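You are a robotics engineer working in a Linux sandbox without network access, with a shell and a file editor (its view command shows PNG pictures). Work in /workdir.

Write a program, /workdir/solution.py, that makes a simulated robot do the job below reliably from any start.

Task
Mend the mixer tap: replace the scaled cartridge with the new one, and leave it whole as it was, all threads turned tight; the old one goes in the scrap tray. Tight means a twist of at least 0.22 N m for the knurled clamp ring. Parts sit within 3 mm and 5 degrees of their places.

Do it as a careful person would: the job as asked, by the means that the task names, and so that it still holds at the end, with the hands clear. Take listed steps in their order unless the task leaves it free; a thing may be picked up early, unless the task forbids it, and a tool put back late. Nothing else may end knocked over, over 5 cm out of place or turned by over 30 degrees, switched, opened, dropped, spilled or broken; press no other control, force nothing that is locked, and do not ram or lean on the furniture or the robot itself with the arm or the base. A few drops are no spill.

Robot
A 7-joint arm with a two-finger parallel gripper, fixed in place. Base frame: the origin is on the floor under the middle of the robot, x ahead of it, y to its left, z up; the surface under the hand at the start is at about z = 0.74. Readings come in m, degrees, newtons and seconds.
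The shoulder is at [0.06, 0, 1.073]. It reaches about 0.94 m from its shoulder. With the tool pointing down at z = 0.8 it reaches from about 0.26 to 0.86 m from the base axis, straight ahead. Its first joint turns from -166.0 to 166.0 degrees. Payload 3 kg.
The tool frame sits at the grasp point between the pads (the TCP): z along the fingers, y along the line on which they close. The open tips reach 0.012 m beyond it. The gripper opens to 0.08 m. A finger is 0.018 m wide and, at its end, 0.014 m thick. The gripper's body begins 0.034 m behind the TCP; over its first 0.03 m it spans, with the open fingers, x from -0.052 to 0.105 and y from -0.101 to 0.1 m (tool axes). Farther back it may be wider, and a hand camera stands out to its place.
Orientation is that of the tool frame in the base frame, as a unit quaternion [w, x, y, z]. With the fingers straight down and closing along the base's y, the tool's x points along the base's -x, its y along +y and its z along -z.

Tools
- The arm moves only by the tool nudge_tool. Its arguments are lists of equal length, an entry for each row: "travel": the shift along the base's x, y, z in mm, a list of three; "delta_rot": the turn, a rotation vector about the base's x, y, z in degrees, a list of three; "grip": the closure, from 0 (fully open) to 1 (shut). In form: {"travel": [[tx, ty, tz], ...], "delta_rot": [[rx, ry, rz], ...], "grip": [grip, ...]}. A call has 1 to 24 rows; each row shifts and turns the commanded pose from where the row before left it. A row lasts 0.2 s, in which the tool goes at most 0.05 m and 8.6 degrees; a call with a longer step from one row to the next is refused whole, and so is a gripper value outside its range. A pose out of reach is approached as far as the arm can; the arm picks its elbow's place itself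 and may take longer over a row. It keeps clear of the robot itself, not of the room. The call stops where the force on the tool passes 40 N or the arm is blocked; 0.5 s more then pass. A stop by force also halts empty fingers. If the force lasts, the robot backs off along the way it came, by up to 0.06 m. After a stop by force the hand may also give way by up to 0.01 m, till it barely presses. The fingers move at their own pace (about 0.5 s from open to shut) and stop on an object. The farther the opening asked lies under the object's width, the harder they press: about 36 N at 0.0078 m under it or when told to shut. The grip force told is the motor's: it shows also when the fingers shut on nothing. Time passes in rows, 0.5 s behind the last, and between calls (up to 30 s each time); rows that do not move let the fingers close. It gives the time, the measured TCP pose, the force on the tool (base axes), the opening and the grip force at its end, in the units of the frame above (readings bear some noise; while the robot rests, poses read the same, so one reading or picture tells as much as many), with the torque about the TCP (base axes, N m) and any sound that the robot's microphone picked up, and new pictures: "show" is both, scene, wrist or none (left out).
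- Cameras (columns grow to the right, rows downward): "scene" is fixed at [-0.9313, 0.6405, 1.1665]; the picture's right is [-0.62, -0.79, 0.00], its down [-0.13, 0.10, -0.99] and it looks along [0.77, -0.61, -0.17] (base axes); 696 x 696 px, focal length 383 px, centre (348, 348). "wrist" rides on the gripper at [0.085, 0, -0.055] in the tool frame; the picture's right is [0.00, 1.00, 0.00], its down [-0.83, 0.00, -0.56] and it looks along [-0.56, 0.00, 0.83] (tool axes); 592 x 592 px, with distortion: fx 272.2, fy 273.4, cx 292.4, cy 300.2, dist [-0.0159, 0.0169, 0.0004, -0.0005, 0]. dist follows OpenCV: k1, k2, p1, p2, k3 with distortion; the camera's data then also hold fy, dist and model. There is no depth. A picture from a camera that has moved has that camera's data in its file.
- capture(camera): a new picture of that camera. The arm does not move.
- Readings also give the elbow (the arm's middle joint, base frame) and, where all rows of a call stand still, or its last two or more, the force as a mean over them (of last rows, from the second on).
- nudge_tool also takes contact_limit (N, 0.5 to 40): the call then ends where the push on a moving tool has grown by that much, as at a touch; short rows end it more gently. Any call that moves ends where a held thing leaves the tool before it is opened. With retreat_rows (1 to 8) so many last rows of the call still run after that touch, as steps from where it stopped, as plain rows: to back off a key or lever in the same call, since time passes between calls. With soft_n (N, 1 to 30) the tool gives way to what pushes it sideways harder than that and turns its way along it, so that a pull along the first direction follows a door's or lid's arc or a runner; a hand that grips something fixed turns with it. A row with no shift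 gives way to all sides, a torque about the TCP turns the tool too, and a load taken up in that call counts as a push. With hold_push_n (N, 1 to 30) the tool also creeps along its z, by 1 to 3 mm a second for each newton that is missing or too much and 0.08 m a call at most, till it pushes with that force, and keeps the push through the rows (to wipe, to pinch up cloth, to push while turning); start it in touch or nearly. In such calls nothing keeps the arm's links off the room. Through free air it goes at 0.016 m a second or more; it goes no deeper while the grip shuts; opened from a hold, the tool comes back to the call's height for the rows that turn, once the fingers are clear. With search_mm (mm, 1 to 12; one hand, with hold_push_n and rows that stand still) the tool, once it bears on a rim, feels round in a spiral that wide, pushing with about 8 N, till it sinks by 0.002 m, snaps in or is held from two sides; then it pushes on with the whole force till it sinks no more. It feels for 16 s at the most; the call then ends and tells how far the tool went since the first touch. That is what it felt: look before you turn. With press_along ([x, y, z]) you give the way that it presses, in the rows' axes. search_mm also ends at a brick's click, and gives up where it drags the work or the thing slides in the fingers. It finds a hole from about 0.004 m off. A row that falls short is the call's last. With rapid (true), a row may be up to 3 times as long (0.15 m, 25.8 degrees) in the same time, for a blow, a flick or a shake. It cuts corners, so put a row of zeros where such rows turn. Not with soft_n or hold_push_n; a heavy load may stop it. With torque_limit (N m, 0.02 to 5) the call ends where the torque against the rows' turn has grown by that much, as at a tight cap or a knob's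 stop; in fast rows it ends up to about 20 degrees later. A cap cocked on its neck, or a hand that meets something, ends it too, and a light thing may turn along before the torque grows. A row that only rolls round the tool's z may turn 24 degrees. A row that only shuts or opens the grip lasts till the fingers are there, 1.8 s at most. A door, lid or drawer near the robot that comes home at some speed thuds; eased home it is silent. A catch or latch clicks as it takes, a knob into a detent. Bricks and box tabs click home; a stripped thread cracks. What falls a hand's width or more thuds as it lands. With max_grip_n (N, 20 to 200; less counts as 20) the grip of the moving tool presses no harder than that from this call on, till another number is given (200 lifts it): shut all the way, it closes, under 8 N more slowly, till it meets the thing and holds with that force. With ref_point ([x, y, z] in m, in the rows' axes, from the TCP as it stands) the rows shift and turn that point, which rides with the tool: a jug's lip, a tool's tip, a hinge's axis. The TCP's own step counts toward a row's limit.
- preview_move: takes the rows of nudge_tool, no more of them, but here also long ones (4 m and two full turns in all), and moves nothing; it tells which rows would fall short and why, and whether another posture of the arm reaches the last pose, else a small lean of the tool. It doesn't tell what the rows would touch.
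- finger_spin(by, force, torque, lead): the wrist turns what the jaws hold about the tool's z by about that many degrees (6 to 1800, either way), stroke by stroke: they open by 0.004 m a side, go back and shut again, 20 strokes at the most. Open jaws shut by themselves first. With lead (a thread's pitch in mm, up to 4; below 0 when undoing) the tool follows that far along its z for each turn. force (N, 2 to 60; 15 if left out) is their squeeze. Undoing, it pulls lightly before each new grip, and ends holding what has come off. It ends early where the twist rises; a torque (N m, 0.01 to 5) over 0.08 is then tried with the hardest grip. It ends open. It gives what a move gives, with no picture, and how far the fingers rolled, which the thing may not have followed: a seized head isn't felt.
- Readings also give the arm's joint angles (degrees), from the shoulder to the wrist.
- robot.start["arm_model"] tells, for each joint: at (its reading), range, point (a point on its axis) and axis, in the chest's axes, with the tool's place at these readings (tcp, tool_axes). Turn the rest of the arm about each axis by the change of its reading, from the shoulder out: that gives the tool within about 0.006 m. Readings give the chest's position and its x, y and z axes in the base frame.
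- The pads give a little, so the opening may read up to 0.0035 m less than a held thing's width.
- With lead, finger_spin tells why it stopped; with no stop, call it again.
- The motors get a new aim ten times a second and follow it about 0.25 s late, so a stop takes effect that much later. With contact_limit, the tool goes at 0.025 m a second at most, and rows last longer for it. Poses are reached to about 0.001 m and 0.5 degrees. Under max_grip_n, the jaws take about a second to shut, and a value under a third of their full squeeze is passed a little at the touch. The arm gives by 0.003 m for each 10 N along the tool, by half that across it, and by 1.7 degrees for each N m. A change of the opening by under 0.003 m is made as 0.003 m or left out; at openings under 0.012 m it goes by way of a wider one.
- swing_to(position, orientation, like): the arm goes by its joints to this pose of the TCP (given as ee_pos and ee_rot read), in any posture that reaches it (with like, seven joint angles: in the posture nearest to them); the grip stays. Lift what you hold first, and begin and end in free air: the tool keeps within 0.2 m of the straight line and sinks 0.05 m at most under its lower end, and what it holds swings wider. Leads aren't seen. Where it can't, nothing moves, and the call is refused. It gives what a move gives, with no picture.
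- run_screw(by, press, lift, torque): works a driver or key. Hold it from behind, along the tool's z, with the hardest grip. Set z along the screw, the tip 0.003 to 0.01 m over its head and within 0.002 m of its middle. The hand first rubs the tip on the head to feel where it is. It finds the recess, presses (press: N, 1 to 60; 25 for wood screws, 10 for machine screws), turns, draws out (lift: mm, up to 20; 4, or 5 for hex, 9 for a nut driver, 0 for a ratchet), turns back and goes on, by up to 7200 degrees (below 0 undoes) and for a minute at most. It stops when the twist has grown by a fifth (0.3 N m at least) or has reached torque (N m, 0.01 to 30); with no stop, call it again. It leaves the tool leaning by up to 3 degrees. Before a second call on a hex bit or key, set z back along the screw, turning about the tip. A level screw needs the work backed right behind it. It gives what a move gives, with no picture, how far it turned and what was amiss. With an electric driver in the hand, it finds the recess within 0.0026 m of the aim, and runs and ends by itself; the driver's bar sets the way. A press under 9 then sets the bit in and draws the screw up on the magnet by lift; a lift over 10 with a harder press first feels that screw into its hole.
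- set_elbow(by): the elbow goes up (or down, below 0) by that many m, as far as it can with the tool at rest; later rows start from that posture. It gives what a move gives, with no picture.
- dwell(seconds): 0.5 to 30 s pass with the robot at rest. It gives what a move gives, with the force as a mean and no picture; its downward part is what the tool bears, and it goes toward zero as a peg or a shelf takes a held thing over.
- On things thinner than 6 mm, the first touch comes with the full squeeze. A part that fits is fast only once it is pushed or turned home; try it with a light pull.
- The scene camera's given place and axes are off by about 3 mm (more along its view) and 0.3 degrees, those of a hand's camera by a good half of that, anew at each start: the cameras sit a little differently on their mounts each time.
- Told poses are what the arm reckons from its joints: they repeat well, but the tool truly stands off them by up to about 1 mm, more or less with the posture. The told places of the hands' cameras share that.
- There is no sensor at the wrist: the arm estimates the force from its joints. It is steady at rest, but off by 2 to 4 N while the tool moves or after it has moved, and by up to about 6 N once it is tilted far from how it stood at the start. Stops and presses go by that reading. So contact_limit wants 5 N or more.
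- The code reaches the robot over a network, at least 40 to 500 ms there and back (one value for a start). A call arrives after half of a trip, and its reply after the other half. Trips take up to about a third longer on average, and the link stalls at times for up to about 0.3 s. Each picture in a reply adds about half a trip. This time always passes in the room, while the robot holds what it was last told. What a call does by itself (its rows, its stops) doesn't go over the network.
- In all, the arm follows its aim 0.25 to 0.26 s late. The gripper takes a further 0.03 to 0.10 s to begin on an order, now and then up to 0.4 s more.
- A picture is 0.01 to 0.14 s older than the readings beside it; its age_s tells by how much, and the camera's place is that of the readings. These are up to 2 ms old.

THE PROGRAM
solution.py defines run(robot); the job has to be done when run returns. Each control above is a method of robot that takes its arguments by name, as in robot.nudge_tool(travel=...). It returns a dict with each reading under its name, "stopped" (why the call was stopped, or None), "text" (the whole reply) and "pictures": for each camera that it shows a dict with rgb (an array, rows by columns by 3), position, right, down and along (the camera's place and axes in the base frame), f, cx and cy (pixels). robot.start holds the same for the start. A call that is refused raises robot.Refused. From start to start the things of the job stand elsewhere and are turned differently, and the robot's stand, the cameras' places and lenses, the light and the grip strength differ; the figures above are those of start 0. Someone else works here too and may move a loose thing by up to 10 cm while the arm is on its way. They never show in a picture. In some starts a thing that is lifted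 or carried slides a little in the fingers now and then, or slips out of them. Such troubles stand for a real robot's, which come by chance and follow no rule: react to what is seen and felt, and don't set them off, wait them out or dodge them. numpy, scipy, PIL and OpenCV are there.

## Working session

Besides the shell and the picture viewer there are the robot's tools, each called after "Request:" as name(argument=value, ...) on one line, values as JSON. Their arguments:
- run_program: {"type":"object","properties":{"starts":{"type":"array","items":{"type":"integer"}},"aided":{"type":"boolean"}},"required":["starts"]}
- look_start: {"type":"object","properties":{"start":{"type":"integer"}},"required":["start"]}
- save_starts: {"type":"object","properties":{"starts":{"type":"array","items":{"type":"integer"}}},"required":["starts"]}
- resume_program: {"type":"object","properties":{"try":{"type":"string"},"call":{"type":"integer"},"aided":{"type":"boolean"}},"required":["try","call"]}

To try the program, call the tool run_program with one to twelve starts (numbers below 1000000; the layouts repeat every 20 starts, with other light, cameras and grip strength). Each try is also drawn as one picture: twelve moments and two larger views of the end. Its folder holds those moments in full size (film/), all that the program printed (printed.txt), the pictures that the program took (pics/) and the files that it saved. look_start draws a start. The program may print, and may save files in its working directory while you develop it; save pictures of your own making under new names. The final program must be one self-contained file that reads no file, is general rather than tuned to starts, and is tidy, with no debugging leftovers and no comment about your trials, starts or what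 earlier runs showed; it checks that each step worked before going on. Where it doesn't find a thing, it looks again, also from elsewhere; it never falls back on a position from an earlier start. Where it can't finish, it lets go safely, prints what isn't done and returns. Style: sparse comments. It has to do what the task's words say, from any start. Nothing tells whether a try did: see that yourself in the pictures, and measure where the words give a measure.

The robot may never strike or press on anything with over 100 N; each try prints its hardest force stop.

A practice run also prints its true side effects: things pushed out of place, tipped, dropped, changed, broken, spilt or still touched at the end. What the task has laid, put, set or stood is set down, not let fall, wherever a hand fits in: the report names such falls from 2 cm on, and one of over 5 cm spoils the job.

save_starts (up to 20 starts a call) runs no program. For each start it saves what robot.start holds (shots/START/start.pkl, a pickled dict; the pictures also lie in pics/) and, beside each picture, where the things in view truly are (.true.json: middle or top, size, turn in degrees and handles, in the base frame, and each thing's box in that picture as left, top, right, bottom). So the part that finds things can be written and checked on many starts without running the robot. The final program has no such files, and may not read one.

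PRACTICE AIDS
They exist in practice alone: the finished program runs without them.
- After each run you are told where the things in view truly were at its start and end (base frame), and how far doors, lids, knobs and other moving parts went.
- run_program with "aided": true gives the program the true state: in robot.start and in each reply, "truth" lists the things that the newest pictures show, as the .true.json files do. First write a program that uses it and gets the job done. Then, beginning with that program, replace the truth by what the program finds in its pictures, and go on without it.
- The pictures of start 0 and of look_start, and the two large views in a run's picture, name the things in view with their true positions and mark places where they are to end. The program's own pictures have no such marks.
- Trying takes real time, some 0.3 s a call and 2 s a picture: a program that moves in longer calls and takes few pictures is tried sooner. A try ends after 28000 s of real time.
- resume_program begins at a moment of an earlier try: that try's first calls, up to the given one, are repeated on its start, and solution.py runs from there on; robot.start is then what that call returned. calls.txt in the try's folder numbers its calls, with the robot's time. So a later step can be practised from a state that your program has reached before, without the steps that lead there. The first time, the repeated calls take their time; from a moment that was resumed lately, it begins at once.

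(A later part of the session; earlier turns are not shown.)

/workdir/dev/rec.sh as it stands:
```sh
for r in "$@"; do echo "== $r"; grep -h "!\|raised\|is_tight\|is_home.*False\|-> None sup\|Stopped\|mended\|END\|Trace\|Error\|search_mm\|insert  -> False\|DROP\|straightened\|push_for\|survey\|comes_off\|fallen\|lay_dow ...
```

Request:
run_program(starts=[20,21,22,24,25,26,27,29,30,31,35,3], aided=true)

```text
start 20: the program ran to its end; ended at 749 s after 434 calls; force stops 0; side effects: none; picture: runs/025_start20/film.png
truly, at the start (base frame, m): new cartridge middle [0.387, 0.384, 0.774], turned 45.0 degrees; mixer shroud middle [0.652, 0.32, 0.858], turned -45.0 degrees; mixer lever middle [0.627, 0.295, 0.883], turned -45.0 degrees; scrap tray top [0.807, 0.099, 0.744], turned -54.0 degrees; spare parts tray middle [0.479, 0.482, 0.745], turned -42.0 degrees
truly, at the end (base frame, m): mixer shroud middle [0.653, 0.32, 0.858], turned 0.0 degrees; mixer lever middle [0.627, 0.295, 0.883], turned -46.0 degrees; scaled cartridge middle [0.785, 0.095, 0.778], turned -82.0 degrees; scrap tray top [0.808, 0.099, 0.744], turned -54.0 degrees; mixer tap body middle [0.634, 0.301, 0.794], turned -45.0 degrees; mixer tap leaflet middle [0.782, 0.511, 0.873], turned -61.0 degrees; spare parts tray middle [0.479, 0.482, 0.745], turned -42.0 degrees; scrap tray middle [0.808, 0.099, 0.755], turned -54.0 degrees

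start 21: the program ran to its end; ended at 506 s after 197 calls; force stops 0; side effects: none; picture: runs/025_start21/film.png
truly, at the start (base frame, m): new cartridge middle [0.057, 0.608, 0.778], turned -30.0 degrees; mixer shroud middle [0.285, 0.687, 0.858], turned 0.0 degrees; mixer lever middle [0.285, 0.652, 0.883], turned 0.0 degrees; scrap tray top [0.506, 0.678, 0.744], turned -25.0 degrees
truly, at the end (base frame, m): new cartridge middle [0.057, 0.608, 0.778], turned -30.0 degrees; knurled clamp ring middle [0.285, 0.687, 0.85], turned 0.0 degrees; mixer shroud middle [0.007, 0.172, 0.07], turned 62.0 degrees; mixer lever middle [0.448, 0.49, 0.755], turned -112.0 degrees; spare parts tray middle [0.024, 0.606, 0.745], turned -11.0 degrees; mixer tap body middle [0.285, 0.661, 0.794], turned 0.0 degrees

start 22: the program ran to its end; ended at 438 s after 184 calls; force stops 0; side effects: none; picture: runs/025_start22/film.png
truly, at the start (base frame, m): new cartridge middle [0.434, 0.491, 0.778], turned -156.0 degrees; mixer shroud middle [0.617, 0.355, 0.858], turned -45.0 degrees; mixer lever middle [0.592, 0.33, 0.883], turned -45.0 degrees; scrap tray top [0.777, 0.141, 0.744], turned -14.0 degrees
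truly, at the end (base frame, m): new cartridge middle [0.434, 0.491, 0.778], turned -156.0 degrees; knurled clamp ring middle [0.615, 0.358, 0.863], turned -158.0 degrees; mixer shroud middle [0.394, 0.308, 0.749], turned -36.0 degrees; mixer lever middle [0.559, 0.138, 0.755], turned -25.0 degrees; scaled cartridge middle [0.616, 0.354, 0.845], turned -46.0 degrees; scrap tray top [0.777, 0.141, 0.744], turned -14.0 degrees; mixer tap body middle [0.598, 0.336, 0.794], turned -45.0 degrees; spare parts tray middle [0.407, 0.497, 0.745], turned -64.0 degrees; scrap tray middle [0.777, 0.141, 0.755], turned -14.0 degrees

start 24: the program ran to its end; ended at 405 s after 179 calls; force stops 0; side effects: bt old was dropped, not set down; picture: runs/025_start24/film.png
truly, at the start (base frame, m): new cartridge middle [0.025, 0.396, 0.774], turned 131.0 degrees; mixer shroud middle [0.335, 0.537, 0.858], turned 0.0 degrees; mixer lever middle [0.335, 0.502, 0.883], turned 0.0 degrees; scrap tray top [0.582, 0.482, 0.744], turned -28.0 degrees; spare parts tray middle [0.073, 0.506, 0.745], turned 17.0 degrees; mixer tap body middle [0.335, 0.51, 0.794], turned 0.0 degrees
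truly, at the end (base frame, m): new cartridge middle [0.025, 0.396, 0.774], turned 131.0 degrees; knurled clamp ring middle [0.237, 0.327, 0.75], turned 105.0 degrees; mixer shroud middle [0.461, 0.347, 0.749], turned 0.0 degrees; mixer lever middle [0.208, 0.434, 0.755], turned 74.0 degrees; scaled cartridge middle [0.402, 0.525, 0.79], turned -1.0 degrees; scrap tray top [0.582, 0.482, 0.744], turned -28.0 degrees; scrap tray middle [0.582, 0.482, 0.755], turned -28.0 degrees

start 25: the program ran to its end; ended at 944 s after 517 calls; force stops 0; side effects: none; picture: runs/025_start25/film.png
truly, at the start (base frame, m): new cartridge middle [0.363, -0.316, 0.778], turned 166.0 degrees; mixer shroud middle [0.214, -0.617, 0.858], turned -135.0 degrees; mixer lever middle [0.189, -0.592, 0.883], turned -135.0 degrees; scrap tray top [0.004, -0.722, 0.744], turned -110.0 degrees
truly, at the end (base frame, m): mixer shroud middle [0.214, -0.617, 0.858], turned -136.0 degrees; mixer lever middle [0.189, -0.592, 0.883], turned -135.0 degrees; scaled cartridge middle [0.003, -0.697, 0.778], turned -127.0 degrees; scrap tray top [0.004, -0.722, 0.744], turned -110.0 degrees; mixer tap body middle [0.195, -0.598, 0.794], turned -135.0 degrees; mixer tap leaflet middle [0.364, -0.783, 0.873], turned -143.0 degrees; scrap tray middle [0.004, -0.722, 0.755], turned -110.0 degrees; spare parts tray middle [0.326, -0.345, 0.745], turned -159.0 degrees

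start 26: the program ran to its end; ended at 842 s after 375 calls; force stops 0; side effects: none; picture: runs/025_start26/film.png
truly, at the start (base frame, m): new cartridge middle [0.419, 0.265, 0.778], turned 136.0 degrees; mixer shroud middle [0.687, 0.143, 0.858], turned -45.0 degrees; mixer lever middle [0.663, 0.118, 0.883], turned -45.0 degrees; scrap tray top [0.8, -0.061, 0.744], turned -48.0 degrees
truly, at the end (base frame, m): mixer shroud middle [0.687, 0.142, 0.858], turned -40.0 degrees; mixer lever middle [0.662, 0.118, 0.883], turned -45.0 degrees; scaled cartridge middle [0.777, -0.061, 0.778], turned -93.0 degrees; scrap tray top [0.8, -0.061, 0.744], turned -48.0 degrees; mixer tap body middle [0.668, 0.124, 0.794], turned -45.0 degrees; mixer tap leaflet middle [0.867, 0.251, 0.873], turned -35.0 degrees; scrap tray middle [0.8, -0.061, 0.755], turned -48.0 degrees; spare parts tray middle [0.456, 0.27, 0.745], turned -71.0 degrees

start 27: the program ran to its end; ended at 1347 s after 606 calls; force stops 0; side effects: bt new was dropped, not set down; bt ring was dropped, not set down; picture: runs/025_start27/film.png
truly, at the start (base frame, m): new cartridge middle [0.305, 0.477, 0.774], turned 35.0 degrees; mixer shroud middle [0.617, 0.284, 0.858], turned -45.0 degrees; mixer lever middle [0.592, 0.26, 0.883], turned -45.0 degrees; scrap tray top [0.715, 0.028, 0.744], turned -61.0 degrees
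truly, at the end (base frame, m): mixer shroud middle [0.617, 0.285, 0.858], turned -67.0 degrees; mixer lever middle [0.592, 0.26, 0.883], turned -45.0 degrees; scaled cartridge middle [0.693, 0.026, 0.778], turned -69.0 degrees; scrap tray top [0.715, 0.028, 0.744], turned -61.0 degrees; mixer tap body middle [0.598, 0.266, 0.794], turned -45.0 degrees; mixer tap leaflet middle [0.782, 0.445, 0.873], turned -61.0 degrees; spare parts tray middle [0.395, 0.4, 0.745], turned -43.0 degrees; scrap tray middle [0.715, 0.028, 0.755], turned -61.0 degrees

start 29: the program ran to its end; ended at 847 s after 503 calls; force stops 0; side effects: none; picture: runs/025_start29/film.png
truly, at the start (base frame, m): new cartridge middle [0.434, 0.371, 0.774], turned -65.0 degrees; mixer shroud middle [0.758, 0.214, 0.858], turned -45.0 degrees; mixer lever middle [0.733, 0.189, 0.883], turned -45.0 degrees; scrap tray top [0.937, 0.015, 0.744], turned -42.0 degrees; spare parts tray middle [0.548, 0.312, 0.745], turned -30.0 degrees
truly, at the end (base frame, m): mixer shroud middle [0.758, 0.214, 0.858], turned -45.0 degrees; mixer lever middle [0.734, 0.189, 0.883], turned -45.0 degrees; scaled cartridge middle [0.914, 0.013, 0.778], turned -90.0 degrees; scrap tray top [0.937, 0.015, 0.744], turned -42.0 degrees; mixer tap body middle [0.739, 0.195, 0.794], turned -45.0 degrees; mixer tap leaflet middle [0.954, 0.329, 0.873], turned -55.0 degrees; spare parts tray middle [0.548, 0.313, 0.745], turned -30.0 degrees; scrap tray middle [0.937, 0.015, 0.755], turned -42.0 degrees

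start 30: the program ran to its end; ended at 879 s after 468 calls; force stops 0; side effects: none; picture: runs/025_start30/film.png
truly, at the start (base frame, m): new cartridge middle [0.404, 0.336, 0.778], turned 136.0 degrees; mixer shroud middle [0.652, 0.178, 0.858], turned -45.0 degrees; mixer lever middle [0.627, 0.153, 0.883], turned -45.0 degrees; scrap tray top [0.771, -0.085, 0.744], turned -58.0 degrees; yellow pyjama top middle [0.367, 0.656, 0.775], its own corners (two of the hem, then the upper outer ends) [[0.315, 0.606, 0.742], [0.355, 0.648, 0.741], [0.459, 0.621, 0.744], [0.278, 0.655, 0.741]], the middle of its top edge [0.451, 0.712, 0.742], 19% lying open
truly, at the end (base frame, m): mixer shroud middle [0.652, 0.178, 0.858], turned -41.0 degrees; mixer lever middle [0.627, 0.154, 0.883], turned -45.0 degrees; scaled cartridge middle [0.746, -0.082, 0.778], turned -99.0 degrees; scrap tray top [0.771, -0.085, 0.744], turned -58.0 degrees; mixer tap body middle [0.633, 0.16, 0.794], turned -45.0 degrees; mixer tap leaflet middle [0.844, 0.283, 0.873], turned -43.0 degrees; spare parts tray middle [0.421, 0.299, 0.745], turned -54.0 degrees; scrap tray middle [0.771, -0.085, 0.755], turned -58.0 degrees

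start 31: the program ran to its end; ended at 268 s after 89 calls; force stops 0; side effects: bt lever on the floor; picture: runs/025_start31/film.png
truly, at the start (base frame, m): new cartridge middle [0.445, 0.293, 0.778], turned -40.0 degrees; mixer shroud middle [0.652, 0.178, 0.858], turned -45.0 degrees; mixer lever middle [0.627, 0.153, 0.883], turned -45.0 degrees; scrap tray top [0.81, -0.054, 0.744], turned -18.0 degrees; spare parts tray middle [0.424, 0.26, 0.745], turned -53.0 degrees; yellow pyjama top middle [0.367, 0.656, 0.775], its own corners (two of the hem, then the upper outer ends) [[0.315, 0.606, 0.742], [0.355, 0.648, 0.741], [0.459, 0.621, 0.744], [0.278, 0.655, 0.741]], the middle of its top edge [0.451, 0.712, 0.742], 19% lying open
truly, at the end (base frame, m): new cartridge middle [0.445, 0.293, 0.778], turned -40.0 degrees; mixer shroud middle [0.652, 0.178, 0.858], turned -45.0 degrees; mixer lever middle [0.089, -0.34, 0.012], turned -57.0 degrees; scaled cartridge middle [0.651, 0.177, 0.845], turned -45.0 degrees; scrap tray top [0.81, -0.054, 0.744], turned -18.0 degrees; mixer tap body middle [0.633, 0.159, 0.794], turned -45.0 degrees; spare parts tray middle [0.424, 0.26, 0.745], turned -53.0 degrees; scrap tray middle [0.81, -0.054, 0.755], turned -18.0 degrees

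start 35: the program ran to its end; ended at 747 s after 424 calls; force stops 0; side effects: none; picture: runs/025_start35/film.png
truly, at the start (base frame, m): new cartridge middle [0.36, 0.34, 0.774], turned 173.0 degrees; mixer shroud middle [0.617, 0.284, 0.858], turned -45.0 degrees; mixer lever middle [0.592, 0.26, 0.883], turned -45.0 degrees; scrap tray top [0.749, 0.037, 0.744], turned -73.0 degrees; spare parts tray middle [0.425, 0.443, 0.745], turned -31.0 degrees
truly, at the end (base frame, m): mixer shroud middle [0.617, 0.284, 0.858], turned -46.0 degrees; mixer lever middle [0.592, 0.26, 0.883], turned -45.0 degrees; scaled cartridge middle [0.728, 0.035, 0.778], turned 127.0 degrees; scrap tray top [0.749, 0.037, 0.744], turned -73.0 degrees; mixer tap body middle [0.598, 0.266, 0.794], turned -45.0 degrees; mixer tap leaflet middle [0.753, 0.459, 0.873], turned -47.0 degrees; spare parts tray middle [0.425, 0.443, 0.745], turned -31.0 degrees; scrap tray middle [0.749, 0.037, 0.755], turned -73.0 degrees

start 3: the program ran to its end; ended at 469 s after 212 calls; force stops 0; side effects: bt ring on the floor; picture: runs/025_start3/film.png
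truly, at the start (base frame, m): new cartridge middle [0.435, 0.377, 0.778], turned 116.0 degrees; mixer shroud middle [0.652, 0.249, 0.858], turned -45.0 degrees; mixer lever middle [0.627, 0.224, 0.883], turned -45.0 degrees; scrap tray top [0.8, 0.04, 0.744], turned -21.0 degrees; spare parts tray middle [0.422, 0.347, 0.745], turned -70.0 degrees; yellow pyjama top middle [0.367, 0.727, 0.775], its own corners (two of the hem, then the upper outer ends) [[0.315, 0.676, 0.742], [0.355, 0.719, 0.741], [0.459, 0.692, 0.744], [0.278, 0.726, 0.741]], the middle of its top edge [0.451, 0.782, 0.742], 19% lying open
truly, at the end (base frame, m): new cartridge middle [0.435, 0.377, 0.778], turned 116.0 degrees; knurled clamp ring middle [0.158, 0.457, 0.01], turned -144.0 degrees; mixer shroud middle [0.429, 0.203, 0.749], turned -45.0 degrees; mixer lever middle [0.617, 0.021, 0.755], turned 17.0 degrees; scaled cartridge middle [0.651, 0.248, 0.845], turned -45.0 degrees; scrap tray top [0.8, 0.04, 0.744], turned -21.0 degrees; spare parts tray middle [0.422, 0.347, 0.745], turned -70.0 degrees; mixer tap body middle [0.633, 0.23, 0.794], turned -45.0 degrees
```

```bash
cd /workdir; sh dev/rec.sh 025_start21 025_start22 025_start24 025_start31 025_start3
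```

```text
== 025_start21
  67.1   ! None thud  [288.7 484.5 927.7 y88.2 10.7 -9.6] [2.6, 0.7, -1.0]
  67.1   DROP lever
  67.1  take_off raised Lost() w 0.0799
  73.8  on_tap lever -> None sup 0.19 #16 tap [285.5 686.1 740.5 y89.8 0.0 0.0]
  99.8   survey lever at [-110 -110   15] -> [ -84 -102   13] lean 175 sup 0.64 #22 TRUE [-115 -116   11] tilt 177
 119.4    grasp_fallen lever [386.4 602.6 765.1 y323.6 136.0 109.9] list0 -> ([387.7 599.8 765.3 y474.7 30.6 12.6] 0.0430) 
 132.8    shut_on 0.0430 -> None w 0.0426 gf 41.8 J [44.6, 47.8, 17.2, 102.1, 50.4, 19.7, -106.9] hand [387.7 599.2 764.1 y115.0 30.7 12.7] lean 33 F [-0.4, -1.4, 0.5]
 136.0    measure_fallen  -> None [4.4 0.0 -1.7 y177.2 -4.1 -142.7]sup 0.53 #24 lean 176 TRUE [-135 -125   46] tilt 177
 136.0    take_fallen lever [387.7 599.8 765.3 y474.7 30.6 12.6] 0.0430 -> None held [4.4 0.0 -1.7 y177.2 -4.1 -142.7] #24
 145.7    measure_fallen  -> None [4.1 -0.3 -1.9 y175.8 -6.1 -143.7]sup 0.50 #25 lean 91 TRUE [-200 -187   75] tilt 91
 149.6    ! stopped in row 9: the arm was blocked; the commanded pose is now the m None  [459.8 475.6 766.1 y205.9 12.1 -53.0] [-0.5, 2.3, 0.7]
 149.6    lay_down view -> None J [110.7, 71.8, -48.7, 123.3, 27.0, -18.3, -137.1] hand [459.8 475.6 766.1 y205.9 12.1 -53.0] lean 54 F [-0.5, 2.3, 0.7] part lean 90 low 0.1
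 180.2   survey lever at [-207 -186   21] -> [-207 -186   21] lean 91 sup 0.52 #29 TRUE [-198 -185   55] tilt 90
 197.3    grasp_fallen lever [459.8 474.2 761.8 y8.6 -31.1 85.1] list0 -> ([460.8 474.3 765.7 y18.8 15.7 -34.1] 0.0430) 
 208.3    shut_on 0.0430 -> None w 0.0432 gf 41.6 J [103.6, 61.9, -43.2, 108.2, 117.0, 5.4, -48.5] hand [460.4 474.9 765.2 y18.8 15.8 -33.9] lean 37 F [-2.5, 2.0, -1.7]
 211.5    measure_fallen  -> None [-2.9 -0.7 -1.6 y-15.1 -0.2 127.3]sup 0.80 #31 lean 90 TRUE [-208 -163   87] tilt 90
 211.5    take_fallen lever [460.8 474.3 765.7 y18.8 15.7 -34.1] 0.0430 -> None held [-2.9 -0.7 -1.6 y-15.1 -0.2 127.3] #31
 217.5    measure_fallen  -> None [-1.0 -0.8 -3.8 y-12.7 -3.5 126.7]sup 0.73 #32 lean 89 TRUE [-195 -104   74] tilt 89
 221.4    lay_down view -> None J [120.2, 63.1, -51.2, 118.4, 131.9, 15.1, -67.7] hand [382.7 474.3 765.2 y35.8 21.9 -30.3] lean 37 F [1.5, 0.5, 3.1] part lean 89 low -0.0
 246.6   survey lever at [-204 -109   21] -> [-192  -93   21] lean 90 sup 0.50 #36 TRUE [-179  -60   16] tilt 88
 264.3    grasp_fallen lever [374.4 481.7 761.8 y-22.5 -85.9 25.7] list0 -> ([375.4 482.3 766.3 y75.2 -18.3 14.6] 0.0430) 
 274.3    shut_on 0.0430 -> None w 0.0432 gf 42.1 J [90.1, 53.1, -39.3, 97.1, 35.4, 68.5, -40.3] hand [375.8 482.3 766.7 y75.2 -18.1 14.4] lean 23 F [0.0, -1.0, -1.6]
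 277.4    measure_fallen  -> None [0.9 -0.7 -5.1 y-105.1 0.3 63.3]sup 0.70 #38 lean 85 TRUE [-167  -70   52] tilt 88
 277.4    take_fallen lever [375.4 482.3 766.3 y75.2 -18.3 14.6] 0.0430 -> None held [0.9 -0.7 -5.1 y-105.1 0.3 63.3] #38
 284.7    measure_fallen  -> None [1.9 0.1 -5.2 y-105.0 0.2 64.0]sup 0.63 #39 lean 36 TRUE [-203 -161   37] tilt 39
 288.9    ! stopped in row 9: the force on the tool changed by as much as was aske None  [486.0 474.9 757.0 y112.2 26.6 11.2] [1.8, -2.3, 0.7]
 288.9    lay_down view -> None J [61.8, 45.1, -18.3, 105.4, 71.2, 40.8, -122.5] hand [486.0 474.9 757.0 y112.2 26.6 11.2] lean 29 F [1.8, -2.3, 0.7] part lean 35 low 1.2
 314.6   survey lever at [-200 -197   23] -> [-209 -197   12] lean 2 sup 0.73 #43 TRUE [-195 -163   14] tilt 0
 348.2   ! None thud, thud  [149.0 520.1 928.3 y93.1 -10.4 -2.1] [0.7, 0.6, -1.8]
 348.2   DROP shroud
 348.2  take_off raised Lost() w 0.0795
 358.3  on_tap shroud -> None sup 0.32 #47 tap [285.7 685.8 740.5 y89.7 0.0 0.0]
 386.5   survey shroud at [-270  105   15] -> [-287   80   19] lean 98 sup 0.32 #53 TRUE [-515  276 -671] tilt 90
 414.8   survey shroud at [  0   0 125] -> False sup 0.00 #57 TRUE [-515  276 -671] tilt 90
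 442.3   survey shroud at [-275  220   15] -> [-281  191   39] lean 90 sup 0.31 #61 TRUE [-515  276 -671] tilt 90
 472.3   survey shroud at [-270 -390   15] -> [-287 -406   23] lean 75 sup 0.28 #65 TRUE [-515  276 -671] tilt 90
 499.3   survey shroud at [-275  190   15] -> [-284  161   24] lean 74 sup 0.24 #69 TRUE [-515  276 -671] tilt 90
 499.3  retrieve raised Failure('the shroud was not found') w 0.0795
 499.3 remove raised Failure('the shroud was not found') w 0.0795
Stopped: the shroud was not found. Not done: remove the shroud; remove the clamp ring; remove the old cartridge; fit the new cartridge; fit the clamp ring; fit the shroud; fit the lever.
END t=506 pics=69
== 025_start22
  60.3   DROP lever
  60.3  take_off raised Lost() w 0.0799
  67.7  on_tap lever -> None sup 0.38 #15 tap [616.4 355.0 740.6 y45.1 0.0 0.0]
  93.5   survey lever at [ 10 -90  15] -> [  18 -191   40] lean 67 sup 0.33 #21 TRUE [-36   0 140] tilt 10
 131.7   survey lever at [  0   0 125] -> [ -1  -1 144] lean 10 sup 0.76 #25 TRUE [-36   0 140] tilt 10
 147.2    grasp_fallen lever [616.6 355.2 872.5 y45.4 9.2 -3.2] list0 -> ([615.5 351.9 896.2 y75.4 2.5 -1.4] 0.0430) 
 161.5    measure_fallen  -> None [3.5 -0.7 -24.5 y-30.0 -0.2 -7.7]sup 0.74 #27 lean 11 TRUE [-38  -2 179] tilt 11
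 161.5    take_fallen lever [615.5 351.9 896.2 y75.4 2.5 -1.4] 0.0430 -> None held [3.5 -0.7 -24.5 y-30.0 -0.2 -7.7] #27
 169.3    measure_fallen  -> None [3.6 -0.7 -24.2 y-30.0 -0.2 -7.9]sup 0.76 #28 lean 0 TRUE [-193 -113   34] tilt 0
 173.2    lay_down view -> None J [-2.9, 34.6, 20.4, 123.0, -39.3, 31.7, -45.8] hand [574.1 170.6 765.0 y95.2 -8.1 -0.7] lean 8 F [0.1, -0.8, 2.2] part lean 0 low 0.5
 199.0   survey lever at [-160 -101   12] -> [-161 -101   12] lean 1 sup 0.76 #32 TRUE [-194 -113   14] tilt 0
 227.9   DROP shroud
 227.9  take_off raised Lost() w 0.0797
 311.0   comes_off  -> False 
 327.2   comes_off  -> False 
 341.8   comes_off  -> True 
 345.3   DROP clamp ring
 345.3  take_off raised Lost() w 0.0799
 358.5  on_tap clamp ring -> None sup 0.43 #48 tap [616.5 355.1 740.6 y45.3 0.0 0.0]
 385.5   survey clamp ring at [-240 -105   15] -> False sup 0.00 #54 
 412.7   survey clamp ring at [  0   0 125] -> [  1   3 123] lean 23 sup 0.69 #58 TRUE [  1   3 122] tilt 21
 423.3    grasp_fallen clamp ring [616.5 354.5 854.8 y0.4 -21.4 -7.1] list0 -> None 
 423.3    push_for clamp ring [616.5 354.5 854.8 y0.4 -21.4 -7.1] list0 -> None 
 423.3  retrieve raised Failure('the clamp ring could not be stood up again') w 0.0799
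 423.3 remove raised Failure('the clamp ring could not be stood up again') w 0.0799
Stopped: the clamp ring could not be stood up again. Not done: remove the clamp ring; remove the old cartridge; fit the new cartridge; fit the clamp ring; fit the shroud; fit the lever.
END t=438 pics=59
== 025_start24
  59.8   DROP lever
  59.8  take_off raised Lost() w 0.0799
  66.9  on_tap lever -> None sup 0.17 #15 tap [337.0 536.6 740.3 y90.0 0.0 0.0]
  92.0   survey lever at [-95 155  15] -> [-92 161  12] lean 1 sup 0.71 #21 TRUE [-103  129   15] tilt 0
 191.8   comes_off  -> False 
 207.0   comes_off  -> False 
 223.2   comes_off  -> True 
 256.6   ! None thud  [533.3 491.8 927.8 y90.0 -8.0 6.8] [-0.3, -0.5, 0.6]
 256.6   DROP old cartridge
 256.6  take_off raised Lost() w 0.0795
 261.3  on_tap old cartridge -> None sup 0.24 #38 tap [336.6 536.3 740.3 y90.0 0.0 0.0]
 287.8   survey old cartridge at [ -5 -60  15] -> [ -8 -66  33] lean 163 sup 0.41 #44 TRUE [-11 -65  50] tilt 0
 314.1   survey old cartridge at [  0   0 125] -> [ -2   1 102] lean 32 sup 0.36 #48 TRUE [-11 -65  50] tilt 0
 341.9   survey old cartridge at [  30 -110   15] -> [  3 -75  30] lean 95 sup 0.29 #52 TRUE [-11 -65  50] tilt 0
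 368.9   survey old cartridge at [ 50 -40  15] -> False sup 0.00 #56 TRUE [-11 -65  50] tilt 0
 397.6   survey old cartridge at [-270 -375   15] -> [-278 -352   37] lean 142 sup 0.18 #60 TRUE [-11 -65  50] tilt 0
 397.6  retrieve raised Failure('the old cartridge was not found') w 0.0795
 397.6 remove raised Failure('the old cartridge was not found') w 0.0795
Stopped: the old cartridge was not found. Not done: remove the old cartridge; fit the new cartridge; fit the clamp ring; fit the shroud; fit the lever.
END t=405 pics=60
== 025_start31
  65.8   ! None thud, thud  [537.5 26.6 927.5 y14.9 -1.9 -3.4] [2.1, -0.6, -2.2]
  65.8   DROP lever
  65.8  take_off raised Lost() w 0.0799
  66.8  ! None thud  [537.7 26.4 927.3 y14.9 -2.0 -3.4] [1.1, -0.4, -1.3]
  72.5  on_tap lever -> None sup 0.17 #16 tap [652.3 178.3 740.2 y45.0 0.0 0.0]
 100.3   survey lever at [-270 -400   15] -> [-281 -413   25] lean 82 sup 0.23 #22 TRUE [-765   32 -728] tilt 177
 137.3   survey lever at [  0   0 125] -> [ -1   0 113] lean 169 sup 0.42 #26 TRUE [-765   32 -728] tilt 177
 171.7   survey lever at [-270 -375   15] -> [-281 -404   25] lean 82 sup 0.23 #30 TRUE [-765   32 -728] tilt 177
 209.2   survey lever at [-275 -345   15] -> [-282 -381   24] lean 81 sup 0.25 #34 TRUE [-765   32 -728] tilt 177
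 242.3   survey lever at [-15 -10  15] -> [-1  5 17] lean 137 sup 0.50 #38 TRUE [-765   32 -728] tilt 177
 259.0    grasp_fallen lever [653.6 175.8 766.5 y45.5 -98.1 -95.6] list0 -> None 
 259.0    push_for lever [653.6 175.8 766.5 y45.5 -98.1 -95.6] list0 -> None 
 259.0  retrieve raised Failure('the lever could not be stood up again') w 0.0799
 259.0 remove raised Failure('the lever could not be stood up again') w 0.0799
Stopped: the lever could not be stood up again. Not done: remove the lever; remove the shroud; remove the clamp ring; remove the old cartridge; fit the new cartridge; fit the clamp ring; fit the shroud; fit the lever.
END t=268 pics=39
== 025_start3
  56.3   ! None thud  [636.6 38.1 927.0 y74.9 8.7 -0.8] [0.6, 1.2, -0.8]
  56.3   DROP lever
  56.3  take_off raised Lost() w 0.08
  62.4  on_tap lever -> None sup 0.23 #15 tap [652.4 248.6 740.3 y45.0 0.0 0.0]
  86.1   survey lever at [-110  -55   15] -> [-68 -47  26] lean 23 sup 0.77 #21 TRUE [-100  -53   14] tilt 24
 105.6    grasp_fallen lever [641.0 170.7 755.4 y55.7 16.8 -16.2] list0 -> ([635.8 165.2 772.9 y286.4 48.3 -7.7] 0.0430) 
 119.3    shut_on 0.0430 -> None w 0.0431 gf 41.5 J [12.8, 39.2, -5.9, 114.1, 84.7, 49.7, 10.1] hand [635.1 165.5 772.1 y-73.6 48.3 -8.1] lean 49 F [-0.2, 0.5, -1.0]
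 122.0    measure_fallen  -> None [11.6 0.5 -15.0 y135.1 0.3 -32.2]sup 0.82 #23 lean 23 TRUE [-126  -76   42] tilt 23
 122.0    take_fallen lever [635.8 165.2 772.9 y286.4 48.3 -7.7] 0.0430 -> None held [11.6 0.5 -15.0 y135.1 0.3 -32.2] #23
 129.6    ! stopped in row 13: the held thing left the tool; the commanded pose is None  [574.7 27.7 790.4 y-9.9 5.4 31.7] [2.4, 0.1, 0.8]
 129.6    lay_down raised Lost() w 0.0
 150.8   survey lever at [-68 -47  26] -> [ -69 -157   39] lean 63 sup 0.27 #27 TRUE [-186 -136   15] tilt 0
 188.9   survey lever at [-170 -110   15] -> [-170 -106   13] lean 0 sup 0.69 #33 TRUE [-186 -136   15] tilt 0
 215.9   DROP shroud
 215.9  take_off raised Lost() w 0.0794
 291.5   comes_off  -> False 
 305.9   comes_off  -> False 
 318.8   comes_off  -> True 
 323.7   ! None thud  [465.6 205.4 927.5 y168.0 -5.8 7.2] [0.7, -0.4, -1.0]
 323.7   DROP clamp ring
 323.7  take_off raised Lost() w 0.0797
 328.6  ! None thud, thud  [532.1 127.9 1050.0 y45.1 0.2 0.1] [1.0, 0.2, -0.3]
 332.9  on_tap clamp ring -> None sup 0.46 #49 tap [652.4 248.3 740.3 y45.0 0.0 0.0]
 358.3   survey clamp ring at [-275  340   15] -> False sup 0.00 #55 
 385.1   survey clamp ring at [  0   0 125] -> False sup 0.00 #59 
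 410.2   survey clamp ring at [-275  310   15] -> False sup 0.00 #63 
 435.8   survey clamp ring at [-270  370   15] -> False sup 0.00 #67 
 462.9   survey clamp ring at [-275  270   15] -> False sup 0.00 #71 
 462.9  retrieve raised Failure('the clamp ring was not found') w 0.0797
 462.9 remove raised Failure('the clamp ring was not found') w 0.0797
Stopped: the clamp ring was not found. Not done: remove the clamp ring; remove the old cartridge; fit the new cartridge; fit the clamp ring; fit the shroud; fit the lever.
END t=469 pics=71
```

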